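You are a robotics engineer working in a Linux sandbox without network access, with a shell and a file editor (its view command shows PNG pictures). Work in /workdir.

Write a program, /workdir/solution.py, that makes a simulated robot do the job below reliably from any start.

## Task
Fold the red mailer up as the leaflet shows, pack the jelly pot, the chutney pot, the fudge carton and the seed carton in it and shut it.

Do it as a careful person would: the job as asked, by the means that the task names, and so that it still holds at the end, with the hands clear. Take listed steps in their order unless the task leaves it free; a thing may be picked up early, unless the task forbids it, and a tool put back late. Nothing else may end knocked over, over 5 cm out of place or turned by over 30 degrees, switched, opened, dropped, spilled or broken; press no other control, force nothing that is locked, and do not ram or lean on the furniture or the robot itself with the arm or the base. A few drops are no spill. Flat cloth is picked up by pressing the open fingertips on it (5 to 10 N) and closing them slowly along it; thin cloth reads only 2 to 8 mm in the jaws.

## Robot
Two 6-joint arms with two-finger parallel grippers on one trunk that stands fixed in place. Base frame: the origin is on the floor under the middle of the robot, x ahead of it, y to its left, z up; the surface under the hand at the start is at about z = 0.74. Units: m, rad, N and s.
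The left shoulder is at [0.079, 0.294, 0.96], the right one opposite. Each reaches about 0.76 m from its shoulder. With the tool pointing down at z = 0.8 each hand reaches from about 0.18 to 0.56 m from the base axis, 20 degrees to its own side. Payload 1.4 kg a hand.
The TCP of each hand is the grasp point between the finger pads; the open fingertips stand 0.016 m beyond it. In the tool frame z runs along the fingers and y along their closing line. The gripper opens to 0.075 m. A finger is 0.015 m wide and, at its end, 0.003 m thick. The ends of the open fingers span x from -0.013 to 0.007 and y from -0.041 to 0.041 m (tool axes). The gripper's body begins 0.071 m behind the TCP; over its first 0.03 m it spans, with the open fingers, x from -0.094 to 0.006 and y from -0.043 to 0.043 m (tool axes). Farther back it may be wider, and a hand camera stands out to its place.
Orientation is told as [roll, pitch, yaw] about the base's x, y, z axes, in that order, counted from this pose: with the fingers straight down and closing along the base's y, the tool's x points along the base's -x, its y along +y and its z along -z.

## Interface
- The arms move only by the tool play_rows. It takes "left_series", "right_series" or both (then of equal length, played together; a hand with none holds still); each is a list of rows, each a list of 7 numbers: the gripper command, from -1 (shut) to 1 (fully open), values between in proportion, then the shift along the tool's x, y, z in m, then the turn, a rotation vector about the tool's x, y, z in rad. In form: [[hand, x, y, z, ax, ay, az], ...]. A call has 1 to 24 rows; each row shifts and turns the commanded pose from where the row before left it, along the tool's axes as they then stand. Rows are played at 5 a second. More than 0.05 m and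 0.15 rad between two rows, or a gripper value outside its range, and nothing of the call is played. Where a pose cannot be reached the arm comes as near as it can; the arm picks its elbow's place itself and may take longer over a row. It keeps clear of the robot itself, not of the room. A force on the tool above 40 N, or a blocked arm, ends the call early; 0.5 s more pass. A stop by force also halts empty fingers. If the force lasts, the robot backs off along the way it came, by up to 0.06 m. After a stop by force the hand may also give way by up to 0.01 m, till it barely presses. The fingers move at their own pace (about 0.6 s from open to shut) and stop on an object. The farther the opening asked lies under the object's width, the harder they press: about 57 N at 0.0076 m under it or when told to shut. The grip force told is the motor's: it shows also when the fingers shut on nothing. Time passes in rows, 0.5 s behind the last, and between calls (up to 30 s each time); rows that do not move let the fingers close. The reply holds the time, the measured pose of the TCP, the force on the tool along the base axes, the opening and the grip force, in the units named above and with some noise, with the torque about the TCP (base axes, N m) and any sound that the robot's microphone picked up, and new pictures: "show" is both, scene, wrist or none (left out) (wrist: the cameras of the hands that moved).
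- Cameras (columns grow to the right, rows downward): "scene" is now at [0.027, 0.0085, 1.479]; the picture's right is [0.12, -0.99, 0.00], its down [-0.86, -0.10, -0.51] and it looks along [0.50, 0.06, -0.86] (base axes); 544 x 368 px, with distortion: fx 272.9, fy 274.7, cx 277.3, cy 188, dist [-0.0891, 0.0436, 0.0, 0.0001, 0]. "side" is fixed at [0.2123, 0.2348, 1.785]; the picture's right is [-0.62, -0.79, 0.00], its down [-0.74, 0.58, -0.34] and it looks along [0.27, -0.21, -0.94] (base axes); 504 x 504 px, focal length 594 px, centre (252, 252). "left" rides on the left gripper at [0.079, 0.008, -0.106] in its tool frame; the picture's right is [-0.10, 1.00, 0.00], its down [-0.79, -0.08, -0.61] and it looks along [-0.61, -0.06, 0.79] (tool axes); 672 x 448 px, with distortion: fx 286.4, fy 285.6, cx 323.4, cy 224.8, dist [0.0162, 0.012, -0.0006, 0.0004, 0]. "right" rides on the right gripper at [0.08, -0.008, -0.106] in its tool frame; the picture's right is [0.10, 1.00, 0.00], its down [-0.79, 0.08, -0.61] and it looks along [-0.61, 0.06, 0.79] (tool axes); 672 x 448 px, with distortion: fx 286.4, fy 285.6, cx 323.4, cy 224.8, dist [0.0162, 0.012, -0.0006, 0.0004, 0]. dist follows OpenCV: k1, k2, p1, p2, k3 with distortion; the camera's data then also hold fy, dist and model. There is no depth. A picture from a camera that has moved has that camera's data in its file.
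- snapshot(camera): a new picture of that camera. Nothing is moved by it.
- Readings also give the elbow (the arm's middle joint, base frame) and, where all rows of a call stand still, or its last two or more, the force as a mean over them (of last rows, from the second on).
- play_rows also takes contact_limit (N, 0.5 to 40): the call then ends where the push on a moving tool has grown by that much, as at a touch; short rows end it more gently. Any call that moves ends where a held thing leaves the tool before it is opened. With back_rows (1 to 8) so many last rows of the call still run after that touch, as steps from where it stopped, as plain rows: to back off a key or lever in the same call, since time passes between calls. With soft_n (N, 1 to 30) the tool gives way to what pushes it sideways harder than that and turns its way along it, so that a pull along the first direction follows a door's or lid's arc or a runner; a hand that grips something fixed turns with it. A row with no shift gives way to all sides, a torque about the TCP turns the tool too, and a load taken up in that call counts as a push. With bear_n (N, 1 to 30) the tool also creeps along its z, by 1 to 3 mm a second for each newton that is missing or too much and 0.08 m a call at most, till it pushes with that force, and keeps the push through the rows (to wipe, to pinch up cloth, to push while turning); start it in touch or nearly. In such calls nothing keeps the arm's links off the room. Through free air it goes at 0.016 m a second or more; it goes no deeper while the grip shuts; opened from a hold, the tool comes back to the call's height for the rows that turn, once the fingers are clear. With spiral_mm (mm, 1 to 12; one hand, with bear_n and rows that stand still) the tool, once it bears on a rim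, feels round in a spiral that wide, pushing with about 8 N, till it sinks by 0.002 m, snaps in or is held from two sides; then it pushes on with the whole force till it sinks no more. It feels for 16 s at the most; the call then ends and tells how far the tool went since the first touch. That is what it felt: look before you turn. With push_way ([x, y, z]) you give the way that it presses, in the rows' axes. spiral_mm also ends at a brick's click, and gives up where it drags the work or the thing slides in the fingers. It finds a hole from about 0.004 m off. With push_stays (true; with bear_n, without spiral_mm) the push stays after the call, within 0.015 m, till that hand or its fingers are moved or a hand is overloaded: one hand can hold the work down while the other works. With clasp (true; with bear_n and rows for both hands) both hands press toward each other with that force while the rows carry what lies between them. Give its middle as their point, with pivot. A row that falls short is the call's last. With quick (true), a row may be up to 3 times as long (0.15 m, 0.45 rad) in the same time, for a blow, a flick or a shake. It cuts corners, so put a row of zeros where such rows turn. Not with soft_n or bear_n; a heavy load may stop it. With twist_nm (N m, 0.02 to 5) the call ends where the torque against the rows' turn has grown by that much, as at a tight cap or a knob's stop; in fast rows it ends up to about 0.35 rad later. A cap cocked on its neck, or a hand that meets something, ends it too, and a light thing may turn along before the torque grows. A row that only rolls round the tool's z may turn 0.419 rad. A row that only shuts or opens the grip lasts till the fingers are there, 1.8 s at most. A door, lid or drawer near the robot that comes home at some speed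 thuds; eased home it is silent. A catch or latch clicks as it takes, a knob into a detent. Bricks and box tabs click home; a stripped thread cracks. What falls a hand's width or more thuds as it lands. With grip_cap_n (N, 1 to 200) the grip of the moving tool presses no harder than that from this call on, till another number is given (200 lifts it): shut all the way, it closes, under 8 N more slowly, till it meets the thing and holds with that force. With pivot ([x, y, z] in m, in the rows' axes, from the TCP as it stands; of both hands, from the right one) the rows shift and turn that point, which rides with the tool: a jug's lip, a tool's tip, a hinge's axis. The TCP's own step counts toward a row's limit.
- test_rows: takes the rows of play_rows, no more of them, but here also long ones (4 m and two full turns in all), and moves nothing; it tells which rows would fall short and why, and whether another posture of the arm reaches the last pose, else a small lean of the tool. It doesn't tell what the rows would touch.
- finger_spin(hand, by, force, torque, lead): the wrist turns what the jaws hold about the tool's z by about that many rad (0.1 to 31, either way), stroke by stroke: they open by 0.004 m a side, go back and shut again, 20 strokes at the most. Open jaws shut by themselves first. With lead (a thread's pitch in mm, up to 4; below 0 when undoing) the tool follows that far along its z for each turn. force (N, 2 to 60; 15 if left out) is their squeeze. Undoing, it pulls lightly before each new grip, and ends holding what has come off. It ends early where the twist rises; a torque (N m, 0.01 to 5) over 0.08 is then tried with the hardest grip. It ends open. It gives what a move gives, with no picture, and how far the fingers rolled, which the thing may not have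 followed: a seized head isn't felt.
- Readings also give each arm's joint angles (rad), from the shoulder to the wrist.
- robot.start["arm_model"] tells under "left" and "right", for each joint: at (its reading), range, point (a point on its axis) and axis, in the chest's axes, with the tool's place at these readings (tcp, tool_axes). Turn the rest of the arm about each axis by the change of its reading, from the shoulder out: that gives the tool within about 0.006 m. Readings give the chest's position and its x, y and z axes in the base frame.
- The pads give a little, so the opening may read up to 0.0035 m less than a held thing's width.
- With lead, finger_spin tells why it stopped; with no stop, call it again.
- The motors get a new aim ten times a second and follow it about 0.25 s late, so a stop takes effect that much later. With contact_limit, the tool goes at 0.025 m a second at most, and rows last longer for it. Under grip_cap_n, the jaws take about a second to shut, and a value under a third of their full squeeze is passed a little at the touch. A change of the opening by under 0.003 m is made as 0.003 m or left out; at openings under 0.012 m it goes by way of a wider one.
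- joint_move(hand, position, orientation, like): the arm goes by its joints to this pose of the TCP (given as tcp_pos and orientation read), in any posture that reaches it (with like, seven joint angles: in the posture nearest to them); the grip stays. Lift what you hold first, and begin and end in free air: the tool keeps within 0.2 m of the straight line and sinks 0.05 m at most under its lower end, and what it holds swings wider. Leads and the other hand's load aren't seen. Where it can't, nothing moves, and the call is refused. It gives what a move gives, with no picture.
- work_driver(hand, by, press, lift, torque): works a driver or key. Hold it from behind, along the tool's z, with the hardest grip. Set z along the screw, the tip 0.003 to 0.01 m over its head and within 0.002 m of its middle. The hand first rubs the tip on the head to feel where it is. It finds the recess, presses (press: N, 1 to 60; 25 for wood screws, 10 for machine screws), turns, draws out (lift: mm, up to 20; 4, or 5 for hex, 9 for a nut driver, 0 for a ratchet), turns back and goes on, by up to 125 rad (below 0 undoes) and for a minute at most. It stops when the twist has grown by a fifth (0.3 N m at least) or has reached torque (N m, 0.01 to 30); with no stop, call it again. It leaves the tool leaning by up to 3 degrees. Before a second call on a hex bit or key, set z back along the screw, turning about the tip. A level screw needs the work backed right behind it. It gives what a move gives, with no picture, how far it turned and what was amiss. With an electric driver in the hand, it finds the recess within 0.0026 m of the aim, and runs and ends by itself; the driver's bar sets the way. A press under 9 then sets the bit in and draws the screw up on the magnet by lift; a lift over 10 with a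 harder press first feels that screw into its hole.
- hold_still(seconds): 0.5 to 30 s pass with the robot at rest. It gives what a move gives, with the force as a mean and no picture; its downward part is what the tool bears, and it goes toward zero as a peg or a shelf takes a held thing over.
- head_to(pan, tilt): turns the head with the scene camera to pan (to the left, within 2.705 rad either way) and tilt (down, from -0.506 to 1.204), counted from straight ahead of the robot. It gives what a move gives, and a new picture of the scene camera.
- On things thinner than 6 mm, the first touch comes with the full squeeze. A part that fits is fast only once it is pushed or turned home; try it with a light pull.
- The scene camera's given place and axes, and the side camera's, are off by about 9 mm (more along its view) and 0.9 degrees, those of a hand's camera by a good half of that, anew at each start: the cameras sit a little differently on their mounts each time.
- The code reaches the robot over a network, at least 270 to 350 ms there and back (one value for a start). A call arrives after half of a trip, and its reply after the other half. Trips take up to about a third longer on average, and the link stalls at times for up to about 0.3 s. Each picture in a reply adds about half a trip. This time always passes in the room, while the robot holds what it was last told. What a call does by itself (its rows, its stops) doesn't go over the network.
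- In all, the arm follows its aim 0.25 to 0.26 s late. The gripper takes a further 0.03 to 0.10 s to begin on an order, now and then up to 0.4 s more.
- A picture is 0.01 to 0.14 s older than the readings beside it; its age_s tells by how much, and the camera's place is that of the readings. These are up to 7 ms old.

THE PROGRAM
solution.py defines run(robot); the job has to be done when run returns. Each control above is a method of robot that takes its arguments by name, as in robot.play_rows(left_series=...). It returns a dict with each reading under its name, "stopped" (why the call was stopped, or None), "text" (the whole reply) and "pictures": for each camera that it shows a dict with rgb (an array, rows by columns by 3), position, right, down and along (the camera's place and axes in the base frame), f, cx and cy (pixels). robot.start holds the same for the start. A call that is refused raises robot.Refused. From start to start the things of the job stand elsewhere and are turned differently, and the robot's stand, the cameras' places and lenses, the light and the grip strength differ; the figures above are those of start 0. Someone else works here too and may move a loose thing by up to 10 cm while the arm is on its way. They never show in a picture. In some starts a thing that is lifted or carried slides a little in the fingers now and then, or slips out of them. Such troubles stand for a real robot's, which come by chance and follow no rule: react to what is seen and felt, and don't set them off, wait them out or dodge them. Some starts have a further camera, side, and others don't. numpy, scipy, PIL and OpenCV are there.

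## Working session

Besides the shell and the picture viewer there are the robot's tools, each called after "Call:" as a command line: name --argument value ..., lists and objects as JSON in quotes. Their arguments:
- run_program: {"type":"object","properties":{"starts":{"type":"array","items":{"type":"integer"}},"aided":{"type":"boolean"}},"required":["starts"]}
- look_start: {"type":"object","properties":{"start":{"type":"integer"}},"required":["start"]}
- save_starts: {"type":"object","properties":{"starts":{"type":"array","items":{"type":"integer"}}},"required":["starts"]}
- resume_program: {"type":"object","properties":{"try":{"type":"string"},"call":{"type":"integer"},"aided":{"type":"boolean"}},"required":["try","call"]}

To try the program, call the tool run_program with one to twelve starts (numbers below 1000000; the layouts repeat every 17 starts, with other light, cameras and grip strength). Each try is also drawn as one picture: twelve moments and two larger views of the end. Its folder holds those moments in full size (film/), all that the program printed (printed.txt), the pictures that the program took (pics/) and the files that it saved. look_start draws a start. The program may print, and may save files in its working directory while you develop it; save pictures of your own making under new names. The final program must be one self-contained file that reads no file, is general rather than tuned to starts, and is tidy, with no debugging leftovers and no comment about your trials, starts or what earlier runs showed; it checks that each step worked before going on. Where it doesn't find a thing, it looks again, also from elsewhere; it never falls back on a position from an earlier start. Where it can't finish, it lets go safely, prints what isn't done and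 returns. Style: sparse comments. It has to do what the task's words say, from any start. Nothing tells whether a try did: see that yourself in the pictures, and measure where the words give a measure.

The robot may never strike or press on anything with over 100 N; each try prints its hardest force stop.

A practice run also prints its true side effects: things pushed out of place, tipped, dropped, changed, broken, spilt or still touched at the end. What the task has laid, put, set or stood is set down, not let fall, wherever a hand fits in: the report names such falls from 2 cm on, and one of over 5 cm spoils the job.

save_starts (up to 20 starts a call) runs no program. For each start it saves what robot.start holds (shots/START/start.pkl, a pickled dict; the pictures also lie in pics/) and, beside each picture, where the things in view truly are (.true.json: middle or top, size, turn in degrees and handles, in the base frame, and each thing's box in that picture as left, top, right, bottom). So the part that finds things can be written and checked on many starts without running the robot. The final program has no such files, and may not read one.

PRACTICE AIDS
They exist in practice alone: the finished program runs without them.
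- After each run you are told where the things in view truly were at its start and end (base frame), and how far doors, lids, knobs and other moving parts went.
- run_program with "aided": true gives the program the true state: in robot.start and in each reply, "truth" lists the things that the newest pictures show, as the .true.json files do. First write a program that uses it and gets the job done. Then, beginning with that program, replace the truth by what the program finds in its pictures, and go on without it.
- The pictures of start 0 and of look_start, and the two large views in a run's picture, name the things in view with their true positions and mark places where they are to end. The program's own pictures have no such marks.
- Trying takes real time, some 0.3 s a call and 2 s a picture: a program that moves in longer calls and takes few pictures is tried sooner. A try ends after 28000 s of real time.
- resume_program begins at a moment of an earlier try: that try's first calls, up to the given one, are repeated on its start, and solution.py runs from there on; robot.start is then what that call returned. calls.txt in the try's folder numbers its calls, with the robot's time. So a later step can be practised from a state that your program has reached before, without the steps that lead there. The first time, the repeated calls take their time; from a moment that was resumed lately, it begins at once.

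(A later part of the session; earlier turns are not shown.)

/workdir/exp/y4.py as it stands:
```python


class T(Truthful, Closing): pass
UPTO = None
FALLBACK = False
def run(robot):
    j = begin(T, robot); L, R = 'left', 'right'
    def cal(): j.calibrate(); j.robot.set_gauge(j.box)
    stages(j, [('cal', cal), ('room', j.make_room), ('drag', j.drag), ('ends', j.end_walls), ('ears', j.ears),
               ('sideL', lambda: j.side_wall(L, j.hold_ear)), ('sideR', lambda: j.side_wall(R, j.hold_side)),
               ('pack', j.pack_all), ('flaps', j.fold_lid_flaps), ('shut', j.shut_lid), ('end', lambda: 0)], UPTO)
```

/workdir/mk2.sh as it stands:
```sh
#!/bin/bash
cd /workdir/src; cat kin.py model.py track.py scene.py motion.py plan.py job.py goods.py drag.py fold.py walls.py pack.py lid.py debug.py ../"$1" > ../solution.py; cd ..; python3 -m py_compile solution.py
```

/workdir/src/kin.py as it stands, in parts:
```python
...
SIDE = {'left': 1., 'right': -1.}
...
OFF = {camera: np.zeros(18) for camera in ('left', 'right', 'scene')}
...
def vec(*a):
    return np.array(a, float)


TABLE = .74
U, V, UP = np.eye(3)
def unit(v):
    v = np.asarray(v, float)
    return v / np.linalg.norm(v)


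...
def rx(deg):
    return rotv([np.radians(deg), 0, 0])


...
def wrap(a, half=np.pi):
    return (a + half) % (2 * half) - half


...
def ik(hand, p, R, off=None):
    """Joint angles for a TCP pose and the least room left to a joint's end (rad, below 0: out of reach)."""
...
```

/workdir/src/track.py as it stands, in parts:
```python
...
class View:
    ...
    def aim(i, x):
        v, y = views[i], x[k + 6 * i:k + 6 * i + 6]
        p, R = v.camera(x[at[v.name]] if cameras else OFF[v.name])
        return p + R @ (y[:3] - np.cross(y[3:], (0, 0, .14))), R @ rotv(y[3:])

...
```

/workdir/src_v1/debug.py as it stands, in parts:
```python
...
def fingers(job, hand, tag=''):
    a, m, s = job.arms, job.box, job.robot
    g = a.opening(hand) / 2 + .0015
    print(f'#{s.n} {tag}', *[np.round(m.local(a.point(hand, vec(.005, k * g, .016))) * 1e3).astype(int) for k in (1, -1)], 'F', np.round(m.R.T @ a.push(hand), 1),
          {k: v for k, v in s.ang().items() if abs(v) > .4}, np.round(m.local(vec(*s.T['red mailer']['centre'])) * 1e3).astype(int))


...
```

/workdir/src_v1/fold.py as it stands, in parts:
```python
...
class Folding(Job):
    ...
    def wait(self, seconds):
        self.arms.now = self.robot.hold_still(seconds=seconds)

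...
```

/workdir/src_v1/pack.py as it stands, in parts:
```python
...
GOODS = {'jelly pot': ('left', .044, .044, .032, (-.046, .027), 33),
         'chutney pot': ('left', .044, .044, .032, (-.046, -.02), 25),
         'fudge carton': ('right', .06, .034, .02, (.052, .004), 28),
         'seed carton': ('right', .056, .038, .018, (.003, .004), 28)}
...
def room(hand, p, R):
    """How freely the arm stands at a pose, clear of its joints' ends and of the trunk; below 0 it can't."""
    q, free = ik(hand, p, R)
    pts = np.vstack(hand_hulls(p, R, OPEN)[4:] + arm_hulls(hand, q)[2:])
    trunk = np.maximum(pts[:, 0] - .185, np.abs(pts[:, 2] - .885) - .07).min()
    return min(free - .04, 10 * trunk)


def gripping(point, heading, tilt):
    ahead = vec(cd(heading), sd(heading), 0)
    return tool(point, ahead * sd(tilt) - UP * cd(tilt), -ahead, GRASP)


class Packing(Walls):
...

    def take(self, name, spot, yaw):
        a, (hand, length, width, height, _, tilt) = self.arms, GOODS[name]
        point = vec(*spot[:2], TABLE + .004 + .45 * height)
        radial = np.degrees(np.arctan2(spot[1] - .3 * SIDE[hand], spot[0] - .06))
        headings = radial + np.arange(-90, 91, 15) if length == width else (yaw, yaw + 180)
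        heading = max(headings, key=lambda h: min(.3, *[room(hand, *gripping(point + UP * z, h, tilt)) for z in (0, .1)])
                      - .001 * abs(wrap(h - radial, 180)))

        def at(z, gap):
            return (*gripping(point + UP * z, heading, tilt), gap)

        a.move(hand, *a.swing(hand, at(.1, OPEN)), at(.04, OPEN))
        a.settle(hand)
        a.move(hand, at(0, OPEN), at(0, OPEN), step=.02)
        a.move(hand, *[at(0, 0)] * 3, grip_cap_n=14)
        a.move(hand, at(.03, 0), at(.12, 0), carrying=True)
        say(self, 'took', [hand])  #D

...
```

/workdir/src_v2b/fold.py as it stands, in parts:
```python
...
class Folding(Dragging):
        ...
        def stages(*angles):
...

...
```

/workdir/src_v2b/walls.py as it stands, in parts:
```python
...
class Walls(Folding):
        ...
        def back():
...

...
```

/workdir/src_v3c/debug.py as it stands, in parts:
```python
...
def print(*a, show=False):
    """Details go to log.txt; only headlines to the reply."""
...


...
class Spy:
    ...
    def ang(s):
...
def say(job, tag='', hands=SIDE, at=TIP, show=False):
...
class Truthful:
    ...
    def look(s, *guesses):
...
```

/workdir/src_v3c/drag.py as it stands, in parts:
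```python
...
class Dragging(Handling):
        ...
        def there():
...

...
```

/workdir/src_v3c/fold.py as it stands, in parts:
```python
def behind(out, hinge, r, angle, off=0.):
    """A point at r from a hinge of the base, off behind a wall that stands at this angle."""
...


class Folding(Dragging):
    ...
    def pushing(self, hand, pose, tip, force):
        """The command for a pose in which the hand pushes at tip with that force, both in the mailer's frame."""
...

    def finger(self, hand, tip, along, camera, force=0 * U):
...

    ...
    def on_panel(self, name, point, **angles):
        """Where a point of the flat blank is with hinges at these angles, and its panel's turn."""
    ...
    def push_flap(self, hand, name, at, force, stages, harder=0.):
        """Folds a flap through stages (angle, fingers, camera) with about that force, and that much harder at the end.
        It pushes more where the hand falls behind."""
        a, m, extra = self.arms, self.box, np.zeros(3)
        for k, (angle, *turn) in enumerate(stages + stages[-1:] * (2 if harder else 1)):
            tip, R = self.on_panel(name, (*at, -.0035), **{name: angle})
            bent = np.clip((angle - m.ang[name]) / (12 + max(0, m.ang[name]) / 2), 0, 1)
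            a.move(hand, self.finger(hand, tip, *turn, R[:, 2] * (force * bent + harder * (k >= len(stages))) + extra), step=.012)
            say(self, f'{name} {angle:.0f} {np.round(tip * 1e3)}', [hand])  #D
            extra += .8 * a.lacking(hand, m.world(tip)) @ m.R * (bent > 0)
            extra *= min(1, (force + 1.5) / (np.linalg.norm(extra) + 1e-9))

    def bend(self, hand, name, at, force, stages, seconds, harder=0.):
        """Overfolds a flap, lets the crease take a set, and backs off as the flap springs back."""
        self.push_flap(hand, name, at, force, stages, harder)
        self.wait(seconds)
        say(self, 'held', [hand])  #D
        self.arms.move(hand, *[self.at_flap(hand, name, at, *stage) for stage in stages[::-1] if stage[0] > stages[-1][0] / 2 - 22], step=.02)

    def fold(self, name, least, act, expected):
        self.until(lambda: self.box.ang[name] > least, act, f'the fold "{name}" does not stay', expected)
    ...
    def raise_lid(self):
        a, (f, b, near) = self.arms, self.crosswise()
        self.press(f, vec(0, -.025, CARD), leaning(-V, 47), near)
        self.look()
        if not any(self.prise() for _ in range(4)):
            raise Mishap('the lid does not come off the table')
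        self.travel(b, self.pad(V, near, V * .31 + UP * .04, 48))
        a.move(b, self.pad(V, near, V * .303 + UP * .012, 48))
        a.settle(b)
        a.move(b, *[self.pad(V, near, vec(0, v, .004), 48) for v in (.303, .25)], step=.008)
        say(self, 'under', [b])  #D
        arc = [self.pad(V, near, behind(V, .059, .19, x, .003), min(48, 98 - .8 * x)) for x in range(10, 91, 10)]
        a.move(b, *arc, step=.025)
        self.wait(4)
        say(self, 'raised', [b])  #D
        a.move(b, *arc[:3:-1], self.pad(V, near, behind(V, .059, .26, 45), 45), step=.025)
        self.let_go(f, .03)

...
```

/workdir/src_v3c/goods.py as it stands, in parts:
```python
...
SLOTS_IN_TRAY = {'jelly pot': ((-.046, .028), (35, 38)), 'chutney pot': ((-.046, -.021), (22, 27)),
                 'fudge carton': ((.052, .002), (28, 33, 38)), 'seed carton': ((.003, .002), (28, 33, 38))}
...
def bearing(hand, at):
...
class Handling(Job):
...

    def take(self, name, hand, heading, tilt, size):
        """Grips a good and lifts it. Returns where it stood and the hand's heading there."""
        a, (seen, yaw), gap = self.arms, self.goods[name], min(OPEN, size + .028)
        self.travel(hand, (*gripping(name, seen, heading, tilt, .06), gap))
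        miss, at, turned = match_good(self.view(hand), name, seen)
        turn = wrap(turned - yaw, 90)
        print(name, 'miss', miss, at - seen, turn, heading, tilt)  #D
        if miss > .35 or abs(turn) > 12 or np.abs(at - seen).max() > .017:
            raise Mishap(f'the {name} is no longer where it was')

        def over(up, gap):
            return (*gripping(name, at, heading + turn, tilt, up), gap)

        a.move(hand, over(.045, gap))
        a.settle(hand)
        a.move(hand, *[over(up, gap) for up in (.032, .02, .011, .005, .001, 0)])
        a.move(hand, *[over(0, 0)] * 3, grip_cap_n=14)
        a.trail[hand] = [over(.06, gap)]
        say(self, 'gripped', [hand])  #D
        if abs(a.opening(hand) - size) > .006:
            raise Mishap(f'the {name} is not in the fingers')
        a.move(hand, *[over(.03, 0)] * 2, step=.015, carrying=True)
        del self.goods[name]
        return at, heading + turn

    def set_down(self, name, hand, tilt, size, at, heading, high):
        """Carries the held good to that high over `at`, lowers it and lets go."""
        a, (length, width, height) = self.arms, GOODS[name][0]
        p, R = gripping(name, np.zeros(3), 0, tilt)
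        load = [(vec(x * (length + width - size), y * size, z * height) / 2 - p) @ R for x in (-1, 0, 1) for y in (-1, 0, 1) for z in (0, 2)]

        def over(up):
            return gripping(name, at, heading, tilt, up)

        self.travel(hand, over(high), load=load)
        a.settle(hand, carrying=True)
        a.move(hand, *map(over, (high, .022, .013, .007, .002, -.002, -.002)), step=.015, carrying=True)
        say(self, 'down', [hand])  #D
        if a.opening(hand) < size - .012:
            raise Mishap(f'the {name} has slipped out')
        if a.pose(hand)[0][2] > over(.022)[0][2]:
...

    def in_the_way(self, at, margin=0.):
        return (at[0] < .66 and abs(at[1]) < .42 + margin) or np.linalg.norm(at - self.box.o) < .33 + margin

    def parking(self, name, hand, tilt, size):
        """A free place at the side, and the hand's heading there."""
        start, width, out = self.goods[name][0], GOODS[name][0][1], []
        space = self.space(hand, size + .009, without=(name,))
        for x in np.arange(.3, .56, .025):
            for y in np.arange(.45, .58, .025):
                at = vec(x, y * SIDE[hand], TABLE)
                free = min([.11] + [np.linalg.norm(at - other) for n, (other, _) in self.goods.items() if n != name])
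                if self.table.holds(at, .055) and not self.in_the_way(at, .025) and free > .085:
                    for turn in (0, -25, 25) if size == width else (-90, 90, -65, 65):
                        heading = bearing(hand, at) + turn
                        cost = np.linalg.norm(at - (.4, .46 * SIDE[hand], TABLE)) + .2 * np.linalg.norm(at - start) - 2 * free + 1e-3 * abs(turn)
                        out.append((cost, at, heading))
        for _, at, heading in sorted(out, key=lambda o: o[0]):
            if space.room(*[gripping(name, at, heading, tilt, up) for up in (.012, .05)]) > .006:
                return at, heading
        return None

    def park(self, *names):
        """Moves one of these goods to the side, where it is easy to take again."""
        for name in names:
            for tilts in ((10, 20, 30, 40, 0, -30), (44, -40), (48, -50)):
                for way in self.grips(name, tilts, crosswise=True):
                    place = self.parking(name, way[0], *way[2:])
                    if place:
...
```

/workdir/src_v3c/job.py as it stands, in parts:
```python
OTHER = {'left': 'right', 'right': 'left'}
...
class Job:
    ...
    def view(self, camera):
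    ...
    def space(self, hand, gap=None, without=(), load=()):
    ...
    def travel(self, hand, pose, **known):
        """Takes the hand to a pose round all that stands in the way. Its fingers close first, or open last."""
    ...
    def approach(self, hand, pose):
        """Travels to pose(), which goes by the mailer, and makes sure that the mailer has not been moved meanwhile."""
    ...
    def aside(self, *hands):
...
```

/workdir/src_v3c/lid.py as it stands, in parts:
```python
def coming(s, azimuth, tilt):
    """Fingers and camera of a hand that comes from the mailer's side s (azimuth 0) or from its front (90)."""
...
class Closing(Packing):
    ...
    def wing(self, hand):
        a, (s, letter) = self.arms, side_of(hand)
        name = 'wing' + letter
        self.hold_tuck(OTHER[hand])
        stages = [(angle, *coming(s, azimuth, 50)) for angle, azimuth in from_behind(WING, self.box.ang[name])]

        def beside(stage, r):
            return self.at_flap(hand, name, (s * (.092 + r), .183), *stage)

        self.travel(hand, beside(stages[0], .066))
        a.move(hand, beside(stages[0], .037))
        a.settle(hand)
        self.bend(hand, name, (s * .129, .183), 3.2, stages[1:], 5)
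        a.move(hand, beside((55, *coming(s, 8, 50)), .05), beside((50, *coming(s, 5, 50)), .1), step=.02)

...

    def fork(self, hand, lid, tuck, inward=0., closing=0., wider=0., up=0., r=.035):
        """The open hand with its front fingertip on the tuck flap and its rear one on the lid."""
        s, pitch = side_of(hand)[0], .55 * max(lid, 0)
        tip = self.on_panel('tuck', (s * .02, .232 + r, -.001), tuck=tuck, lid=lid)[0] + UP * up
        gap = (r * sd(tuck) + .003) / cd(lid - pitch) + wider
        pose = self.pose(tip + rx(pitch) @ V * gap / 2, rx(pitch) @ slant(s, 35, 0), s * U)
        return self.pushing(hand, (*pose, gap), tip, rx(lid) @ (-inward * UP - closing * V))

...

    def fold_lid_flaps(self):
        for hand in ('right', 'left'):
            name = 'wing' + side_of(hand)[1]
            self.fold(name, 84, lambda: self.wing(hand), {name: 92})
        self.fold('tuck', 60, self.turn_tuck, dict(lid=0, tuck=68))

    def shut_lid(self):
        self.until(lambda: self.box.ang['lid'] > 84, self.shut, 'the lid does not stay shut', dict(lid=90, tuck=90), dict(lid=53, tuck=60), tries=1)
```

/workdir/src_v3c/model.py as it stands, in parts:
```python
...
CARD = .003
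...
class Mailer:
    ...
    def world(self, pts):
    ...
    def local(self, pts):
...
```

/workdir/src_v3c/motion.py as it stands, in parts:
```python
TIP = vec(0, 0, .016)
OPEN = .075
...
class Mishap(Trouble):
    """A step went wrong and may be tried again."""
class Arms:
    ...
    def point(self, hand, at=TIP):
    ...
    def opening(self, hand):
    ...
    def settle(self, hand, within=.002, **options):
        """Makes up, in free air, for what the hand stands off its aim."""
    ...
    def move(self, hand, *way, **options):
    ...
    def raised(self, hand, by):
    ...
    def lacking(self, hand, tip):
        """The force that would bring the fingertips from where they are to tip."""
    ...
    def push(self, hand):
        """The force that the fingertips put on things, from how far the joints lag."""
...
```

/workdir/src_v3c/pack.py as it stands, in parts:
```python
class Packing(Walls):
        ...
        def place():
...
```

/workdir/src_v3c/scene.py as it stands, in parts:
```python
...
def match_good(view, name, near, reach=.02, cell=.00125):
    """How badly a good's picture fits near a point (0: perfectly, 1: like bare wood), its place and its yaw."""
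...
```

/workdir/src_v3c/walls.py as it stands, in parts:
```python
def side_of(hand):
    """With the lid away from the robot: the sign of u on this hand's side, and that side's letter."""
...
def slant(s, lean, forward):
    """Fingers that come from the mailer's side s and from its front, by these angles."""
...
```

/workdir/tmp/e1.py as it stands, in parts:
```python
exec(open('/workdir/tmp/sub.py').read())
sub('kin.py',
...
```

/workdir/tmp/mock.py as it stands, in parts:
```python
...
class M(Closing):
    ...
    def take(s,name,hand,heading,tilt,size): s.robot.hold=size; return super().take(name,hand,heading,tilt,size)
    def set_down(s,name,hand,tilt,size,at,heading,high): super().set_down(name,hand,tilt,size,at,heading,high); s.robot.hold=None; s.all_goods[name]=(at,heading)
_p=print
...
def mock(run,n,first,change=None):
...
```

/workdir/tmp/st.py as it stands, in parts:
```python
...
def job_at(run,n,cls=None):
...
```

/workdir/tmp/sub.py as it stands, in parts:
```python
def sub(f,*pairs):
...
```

```bash
cd /workdir && cat > tmp/e2.py <<'EOF'
exec(open('/workdir/tmp/sub.py').read())
s=open('/workdir/src/goods.py').read()
i,j=s.index('    def take('),s.index('    def in_the_way(')
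s=s[:i]+'''    def take(self, name, hand, heading, tilt, size):
        """Grips a good and lifts it. Returns its width in the jaws, where it stood and the hand's heading there."""
        a, (at, yaw), gap = self.arms, self.goods[name], min(OPEN, size + .028)

        def over(up, gap=gap):
            return (*gripping(name, at, heading, tilt, up), gap)

        self.travel(hand, over(.06))
        for within in (.017, .008):
            miss, now, turned = match_good(self.view(hand), name, at)
            turn = wrap(turned - yaw, 90)
            print(name, 'miss', miss, now - at, turn, heading, tilt)  #D
            if miss > .5 or abs(turn) > 12 or np.abs(now - at).max() > within:
                raise Mishap(f'the {name} is no longer where it was')
            at, yaw, heading = now, turned, heading + turn
            a.move(hand, over(.036))
            a.settle(hand)
        a.move(hand, *map(over, (.02, .011, .005, .001, 0)))
        a.trail[hand] = [over(.06)]
        say(self, f'at good {(a.pose(hand)[0] - over(0)[0]) * 1e3}', [hand])  #D
        if a.pose(hand)[0][2] > over(.008)[0][2]:
            raise Mishap(f'a finger stands on the {name}')
        a.move(hand, *[over(0, 0)] * 3, grip_cap_n=14)
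        a.trail[hand] = [over(.06)]
        say(self, 'gripped', [hand])  #D
        size = min(GOODS[name][0], key=lambda side: abs(side - a.opening(hand)) - .004 * (side == size))
        if abs(a.opening(hand) - size) > .006:
            raise Mishap(f'the {name} is not in the fingers')
        a.move(hand, *[over(.03, 0)] * 2, step=.015, carrying=True)
        del self.goods[name]
        return size, at, heading

    def set_down(self, name, hand, tilt, size, spots, heading, high):
        """Carries the held good to that high over the first spot, lowers it and lets go.
        If it touches down early, the next spot is tried."""
        a, (length, width, height) = self.arms, GOODS[name][0]
        p, R = gripping(name, np.zeros(3), 0, tilt)
        load = [(vec(x * (length + width - size), y * size, z * height) / 2 - p) @ R for x in (-1, 0, 1) for y in (-1, 0, 1) for z in (0, 2)]
        self.travel(hand, gripping(name, spots[0], heading, tilt, high), load=load)
        for k, at in enumerate(spots):
            way = [gripping(name, at, heading, tilt, up) for up in (.04 if k else high, .022, .013, .007, .002, -.002, -.002)]
            if k:
                a.move(hand, way[0], step=.015, carrying=True)
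            a.settle(hand, carrying=True)
            a.move(hand, *way, step=.015, carrying=True)
            early = a.pose(hand)[0][2] - way[-1][0][2]
            say(self, f'down {early * 1e3:.0f}', [hand])  #D
            if a.opening(hand) < size - .012:
                raise Mishap(f'the {name} has slipped out')
            if early < .012:
                break
        if early > .024:
            raise Mishap(f'the {name} does not go down')
        above = (*a.raised(hand, max(high + .005, .05)), size + .009)
        a.trail[hand] = [above]
        a.move(hand, a.pose(hand), *[(*a.pose(hand), size + .009)] * 3)
        a.move(hand, above, step=.025, grip_cap_n=200)

    def carry(self, name, way, place, high):
        """Takes a good to place(), some spots and a heading. If that fails, it is put back."""
        a, (hand, _, tilt, _) = self.arms, way
        size, at, heading = self.take(name, *way)
        try:
            self.set_down(name, hand, tilt, size, *place(), high)
        except Mishap:
            if a.gap[hand] == 0 and a.opening(hand) > size - .012:
                a.move(hand, a.raised(hand, .004), *a.trail[hand][:1], step=.02)
                self.set_down(name, hand, tilt, size, [at], heading, .03)
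            raise

'''+s[j:]
open('/workdir/src/goods.py','w').write(s)
sub('goods.py',
('''                    for turn in (0, -25, 25) if size == width else (-90, 90, -65, 65):
                        heading = bearing(hand, at) + turn
                        cost = np.linalg.norm(at - (.4, .46 * SIDE[hand], TABLE)) + .2 * np.linalg.norm(at - start) - 2 * free + 1e-3 * abs(turn)
                        out.append((cost, at, heading))
        for _, at, heading in sorted(out, key=lambda o: o[0]):
            if space.room(*[gripping(name, at, heading, tilt, up) for up in (.012, .05)]) > .006:
                return at, heading
        return None
''','''                    cost = np.linalg.norm(at - (.4, .46 * SIDE[hand], TABLE)) + .2 * np.linalg.norm(at - start) - 2 * free
                    out += [(cost + 1e-3 * abs(turn), at, bearing(hand, at) + turn) for turn in (0, -25, 25)]

        def fits(at, heading, tilt):
            return space.room(*[gripping(name, at, heading, tilt, up) for up in (.012, .05)]) > .006

        for handy in (True, False):
            for _, at, heading in sorted(out, key=lambda o: o[0]):
                for turn in (0,) if size == width else (-90, 90):
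                    if fits(at, heading + turn, tilt) and (not handy or fits(at, heading, SLOTS_IN_TRAY[name][1][0])):
                        return [at], heading + turn
        return None
'''))
sub('pack.py',
('''            self.look()
            return self.box.world((*slot, CARD)), self.box.yaw + 90
''','''            self.look()
            at = vec(*slot)
            nearest = min(self.packed.values(), key=lambda other: np.linalg.norm(other - at), default=at + (0, .1))
            away = unit(at - nearest)
            at += away * np.clip(.051 - np.linalg.norm(at - nearest), 0, .007) * ('pot' in name)
            return [self.box.world((*at + away * d, CARD)) for d in (0, .005)], self.box.yaw + 90
'''))
sub('fold.py',
('''        It pushes more where the hand falls behind."""
        a, m, extra = self.arms, self.box, np.zeros(3)
''','''        It pushes more where the hand falls behind. Returns how hard the flap pushed back at each angle."""
        a, m, extra, felt = self.arms, self.box, np.zeros(3), {}
'''),
('''            extra *= min(1, (force + 1.5) / (np.linalg.norm(extra) + 1e-9))
''','''            extra *= min(1, (force + 1.5) / (np.linalg.norm(extra) + 1e-9))
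            felt[angle] = a.push(hand) @ m.R @ R[:, 2]
        return felt
'''),
('''        self.push_flap(hand, name, at, force, stages, harder)
''','''        felt = self.push_flap(hand, name, at, force, stages, harder)
'''),
('''stages[-1][0] / 2 - 22], step=.02)
''','''stages[-1][0] / 2 - 22], step=.02)
        return felt
'''))
sub('lid.py',
('''        self.bend(hand, name, (s * .129, .183), 3.2, stages[1:], 5)
''','''        felt = self.bend(hand, name, (s * .129, .183), 3.2, stages[1:], 5)
        if np.mean([felt.get(angle, 0) for angle in (75, 100, 125)]) > 1.5:
            self.known[name] = 94
'''))
s=open('/workdir/src/lid.py').read()
i,j=s.index('    def fork('),s.index('    def fold_lid_flaps(')
s=s[:i]+'''    def fork(self, hand, lid, tuck, gap, inward=0., closing=0., up=0., r=.035):
        """The open hand with its front fingertip on the tuck flap and its rear one behind the lid."""
        s, pitch = side_of(hand)[0], rx(max(0, lid - 30))
        tip = self.on_panel('tuck', (s * .02, .232 + r, -.001), tuck=tuck, lid=lid)[0] + UP * up
        pose = self.pose(tip + pitch @ V * gap / 2, pitch @ slant(s, 35, 0), s * U)
        return self.pushing(hand, (*pose, gap), tip, rx(lid) @ vec(0, -closing, -inward))

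    def in_fork(self, hand):
        """The angles of the lid and the tuck flap, as the fingertips that lie on them tell them."""
        a = self.arms
        front, rear = sorted((self.box.local(a.point(hand, TIP + (.005, y * a.opening(hand), 0))) for y in (-.5, .5)), key=lambda p: p[1])

        def angle(tip, hinge, **angles):
            _, v, z = tip - self.on_panel('lid', (0, hinge, CARD / 2), **angles)[0]
            return np.degrees(np.arctan2(-v, z) + CARD / 2 / np.hypot(v, z))

        lid = angle(rear, .1172)
        tuck = (angle(front, .232, lid=lid) - lid) % 360
        say(self, f'fork {lid:.0f} {tuck:.0f} {np.round(front * 1e3)}', [hand])  #D
        if a.opening(hand) > a.gap[hand] + .006:
            raise Mishap('the tuck flap has sprung out of the fingers')
        return lid, tuck

    def wedge(self, hand):
        """Bends the tuck flap well over and wedges it and the lid between the fingers."""
        a = self.arms

        def over(up):
            return self.fork(hand, self.box.ang['lid'], self.box.ang['tuck'], .055, up=up, r=.04)

        self.approach(hand, lambda: over(.04))
        a.move(hand, over(.012))
        a.settle(hand)
        a.move(hand, over(0), step=.01)
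        for lid, *stage in ((0, 85, .053, 2.5), (0, 100, .053, 4.5), (0, 100, .035, 4.5), (0, 114, .035, 6.5), (15, 114, .035, 6, 1), (30, 114, .035, 5, 2)):
            a.move(hand, *[self.fork(hand, max(lid, self.box.ang['lid']), *stage)] * 2, step=.01)
            self.in_fork(hand)  #D
        if self.in_fork(hand)[1] < 114:
            a.move(hand, *[(*a.aim[hand], .031)] * 3)

    def swing_lid(self, hand):
        """Swings the wedged lid down till the tuck flap is behind the front wall."""
        a, m, (start, tuck), closing = self.arms, self.box, self.in_fork(hand), 2.
        (p, R), tip, hinge = a.pose(hand), a.point(hand), m.world(self.on_panel('lid', (0, .1172, CARD / 2))[0])
        if not 105 < tuck < 150:
            raise Mishap('the tuck flap is not wedged')
        for lid in np.linspace(start, 72, 6)[[1, 2, 3, 4, 5, 5]]:
            turn = m.R @ rx(lid - start) @ m.R.T
            goal = hinge + turn @ (tip - hinge)
            a.move(hand, *[self.pushing(hand, (hinge + turn @ (p - hinge), turn @ R), m.local(goal), rx(lid) @ vec(0, -closing, -2))] * 2, step=.01)
            closing = np.clip(closing - .8 * a.lacking(hand, goal) @ m.R @ rx(lid) @ V, 0, 4.5)
            self.in_fork(hand)  #D
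        if self.in_fork(hand)[0] < 64:
            raise Mishap('the lid does not come down')

    def on_lid(self, hand, z, force=0., u=.05):
        s, _ = side_of(hand)
        return self.finger(hand, vec(s * u, -.02, z), *coming(s, 15, 45), -UP * force)

    def shut(self, hand='right'):
        a, other = self.arms, OTHER[hand]
        self.travel(other, self.on_lid(other, .13, u=.17))
        self.wedge(hand)
        self.swing_lid(hand)
        a.move(other, self.on_lid(other, .115), self.on_lid(other, .08, 3), step=.015)
        say(self, 'over')  #D
        p, R = a.pose(hand)
        a.move(hand, (p - R[:, 2] * .005, R, .04), (p - R[:, 2] * .08, R), step=.012)
        a.trail[hand] = []
        say(self, 'out')  #D
        for z, f in ((.07, 4), (.061, 5), (.061, 10)):
            a.move(other, *[self.on_lid(other, z, f)] * 2, step=.01)
            say(self, f'press {f}', [other])  #D
        self.wait(4)
        a.move(other, self.on_lid(other, .065), self.on_lid(other, .12), self.on_lid(other, .13, u=.17), step=.02)
        a.trail[other] = []
        self.aside(hand)

'''+s[j:]
open('/workdir/src/lid.py','w').write(s)
sub('lid.py',
('''self.shut, 'the lid does not stay shut', dict(lid=90, tuck=90), dict(lid=53, tuck=60), tries=1)
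''','''self.shut, 'the lid does not stay shut',
                   dict(lid=90, tuck=90), dict(lid=53, tuck=60), dict(lid=20, tuck=70), dict(lid=60, tuck=0))
        self.aside()
'''))
EOF
python3 tmp/e2.py && ./mk2.sh exp/y4.py && python3 tmp/undef.py; grep -n "==" runs/066_start2/log.txt
```

```text
unused globals ['os', 'run']
unused methods ['side_walls']
unknown self attrs []
1:== cal@1
2:== room@58
16:== drag@110
22:== ends@125
72:== ears@249
141:== sideL@389
171:== sideR@455
201:== pack@521
226:== flaps@614
264:== shut@701
282:== end@735
```

```bash
cd /workdir && sed -i 's/def set_down(s,name,hand,tilt,size,at,heading,high): super().set_down(name,hand,tilt,size,at,heading,high); s.robot.hold=None; s.all_goods\[name\]=(at,heading)/def set_down(s,name,hand,tilt,size,at,heading,high): super().set_down(name,hand,tilt,size,at,heading,high); s.robot.hold=None; s.all_goods[name]=(at[0],heading)/' tmp/mock.py && cat >> tmp/mock.py <<'EOF'

EOF
cat > tmp/t.py <<'EOF'
import sys; sys.argv=sys.argv[:1]
exec(open('/workdir/tmp/mock.py').read())
def say(j,tag='',hands=SIDE):
    if tag.startswith('fork'): _p(tag, np.round(j.box.local(j.arms.point('right'))*1e3), f"room {ik('right',*j.arms.pose('right'))[1]:.2f}")
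def ch(j):
    for c in ('left','right'): OFF[c][15:]=0
    j.all_goods=dict(job_at('066_start2',110).goods)
    for c in ('left','right'): OFF[c][15:]=0
mock('066_start2',521,'pack',ch)
EOF
W=1 python3 tmp/t.py
```

```text
pack 107 199s cpu 7 | flaps 201 353s cpu 2 | fork -9 98 [ 25.  26. 175.] [ 21.  52. 177.] room 0.59
fork -9 109 [ 25.  25. 165.] [ 21.  51. 167.] room 0.63
fork 1 101 [ 24.  25. 169.] [ 20.  43. 172.] room 0.65
fork -0 121 [ 25.  27. 156.] [ 21.  44. 159.] room 0.68
fork 15 112 [ 24.   2. 150.] [ 20.  19. 153.] room 0.79
fork 32 113 [ 24. -20. 132.] [ 20.  -2. 135.] room 0.91
fork 32 113 [ 24. -20. 132.] [ 20.  -2. 135.] room 0.91
fork 34 117 [ 24. -18. 132.] [ 20.  -2. 135.] room 0.91
fork 40 114 [ 24. -27. 123.] [ 20. -12. 129.] room 1.10
fork 48 114 [ 24. -35. 111.] [ 20. -21. 118.] room 0.97
fork 55 115 [ 25. -40.  99.] [ 20. -27. 108.] room 0.80
fork 65 116 [ 26. -45.  81.] [ 22. -33.  92.] room 0.66
fork 76 114 [ 27. -48.  63.] [ 23. -38.  75.] room 0.54
fork 76 114 [ 27. -48.  63.] [ 23. -38.  75.] room 0.54
fork 76 114 [ 27. -48.  63.] [ 23. -38.  75.] room 0.54
shut 237 421s cpu 2 | aside 239 424s cpu 0 | 
   ('body innerL', 'left', 'carry/set_down/set_down') -0.000 
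   ('body outerL', 'left', 'carry/set_down/set_down') -0.002 
   ('body front', 'left', 'carry/set_down/set_down') 0.002 
   ('body topR', 'right', 'carry/set_down/set_down') -0.002 
   ('body fearR', 'right', 'carry/set_down/set_down') -0.002 
   ('body outerR', 'right', 'carry/set_down/set_down') -0.002 
   ('body wingR', 'right', 'mock/fold_lid_flaps/turn_tuck') -0.002 
   ('body lid', 'right', 'mock/fold_lid_flaps/turn_tuck') -0.002 
   ('self', 'right', 'fold_lid_flaps/turn_tuck/let_go') -0.004 0
   ('body tuck', 'right', 'shut_lid/shut/wedge') -0.002 
   ('body tuck', 'right', 'shut_lid/shut/swing_lid') -0.002 
   ('body tuck', 'left', 'mock/shut_lid/shut') -0.002 
   ('self', 'left', 'mock/shut_lid/shut') -0.006 5
   ('self', 'right', 'mock/shut_lid/shut') -0.001 5
```

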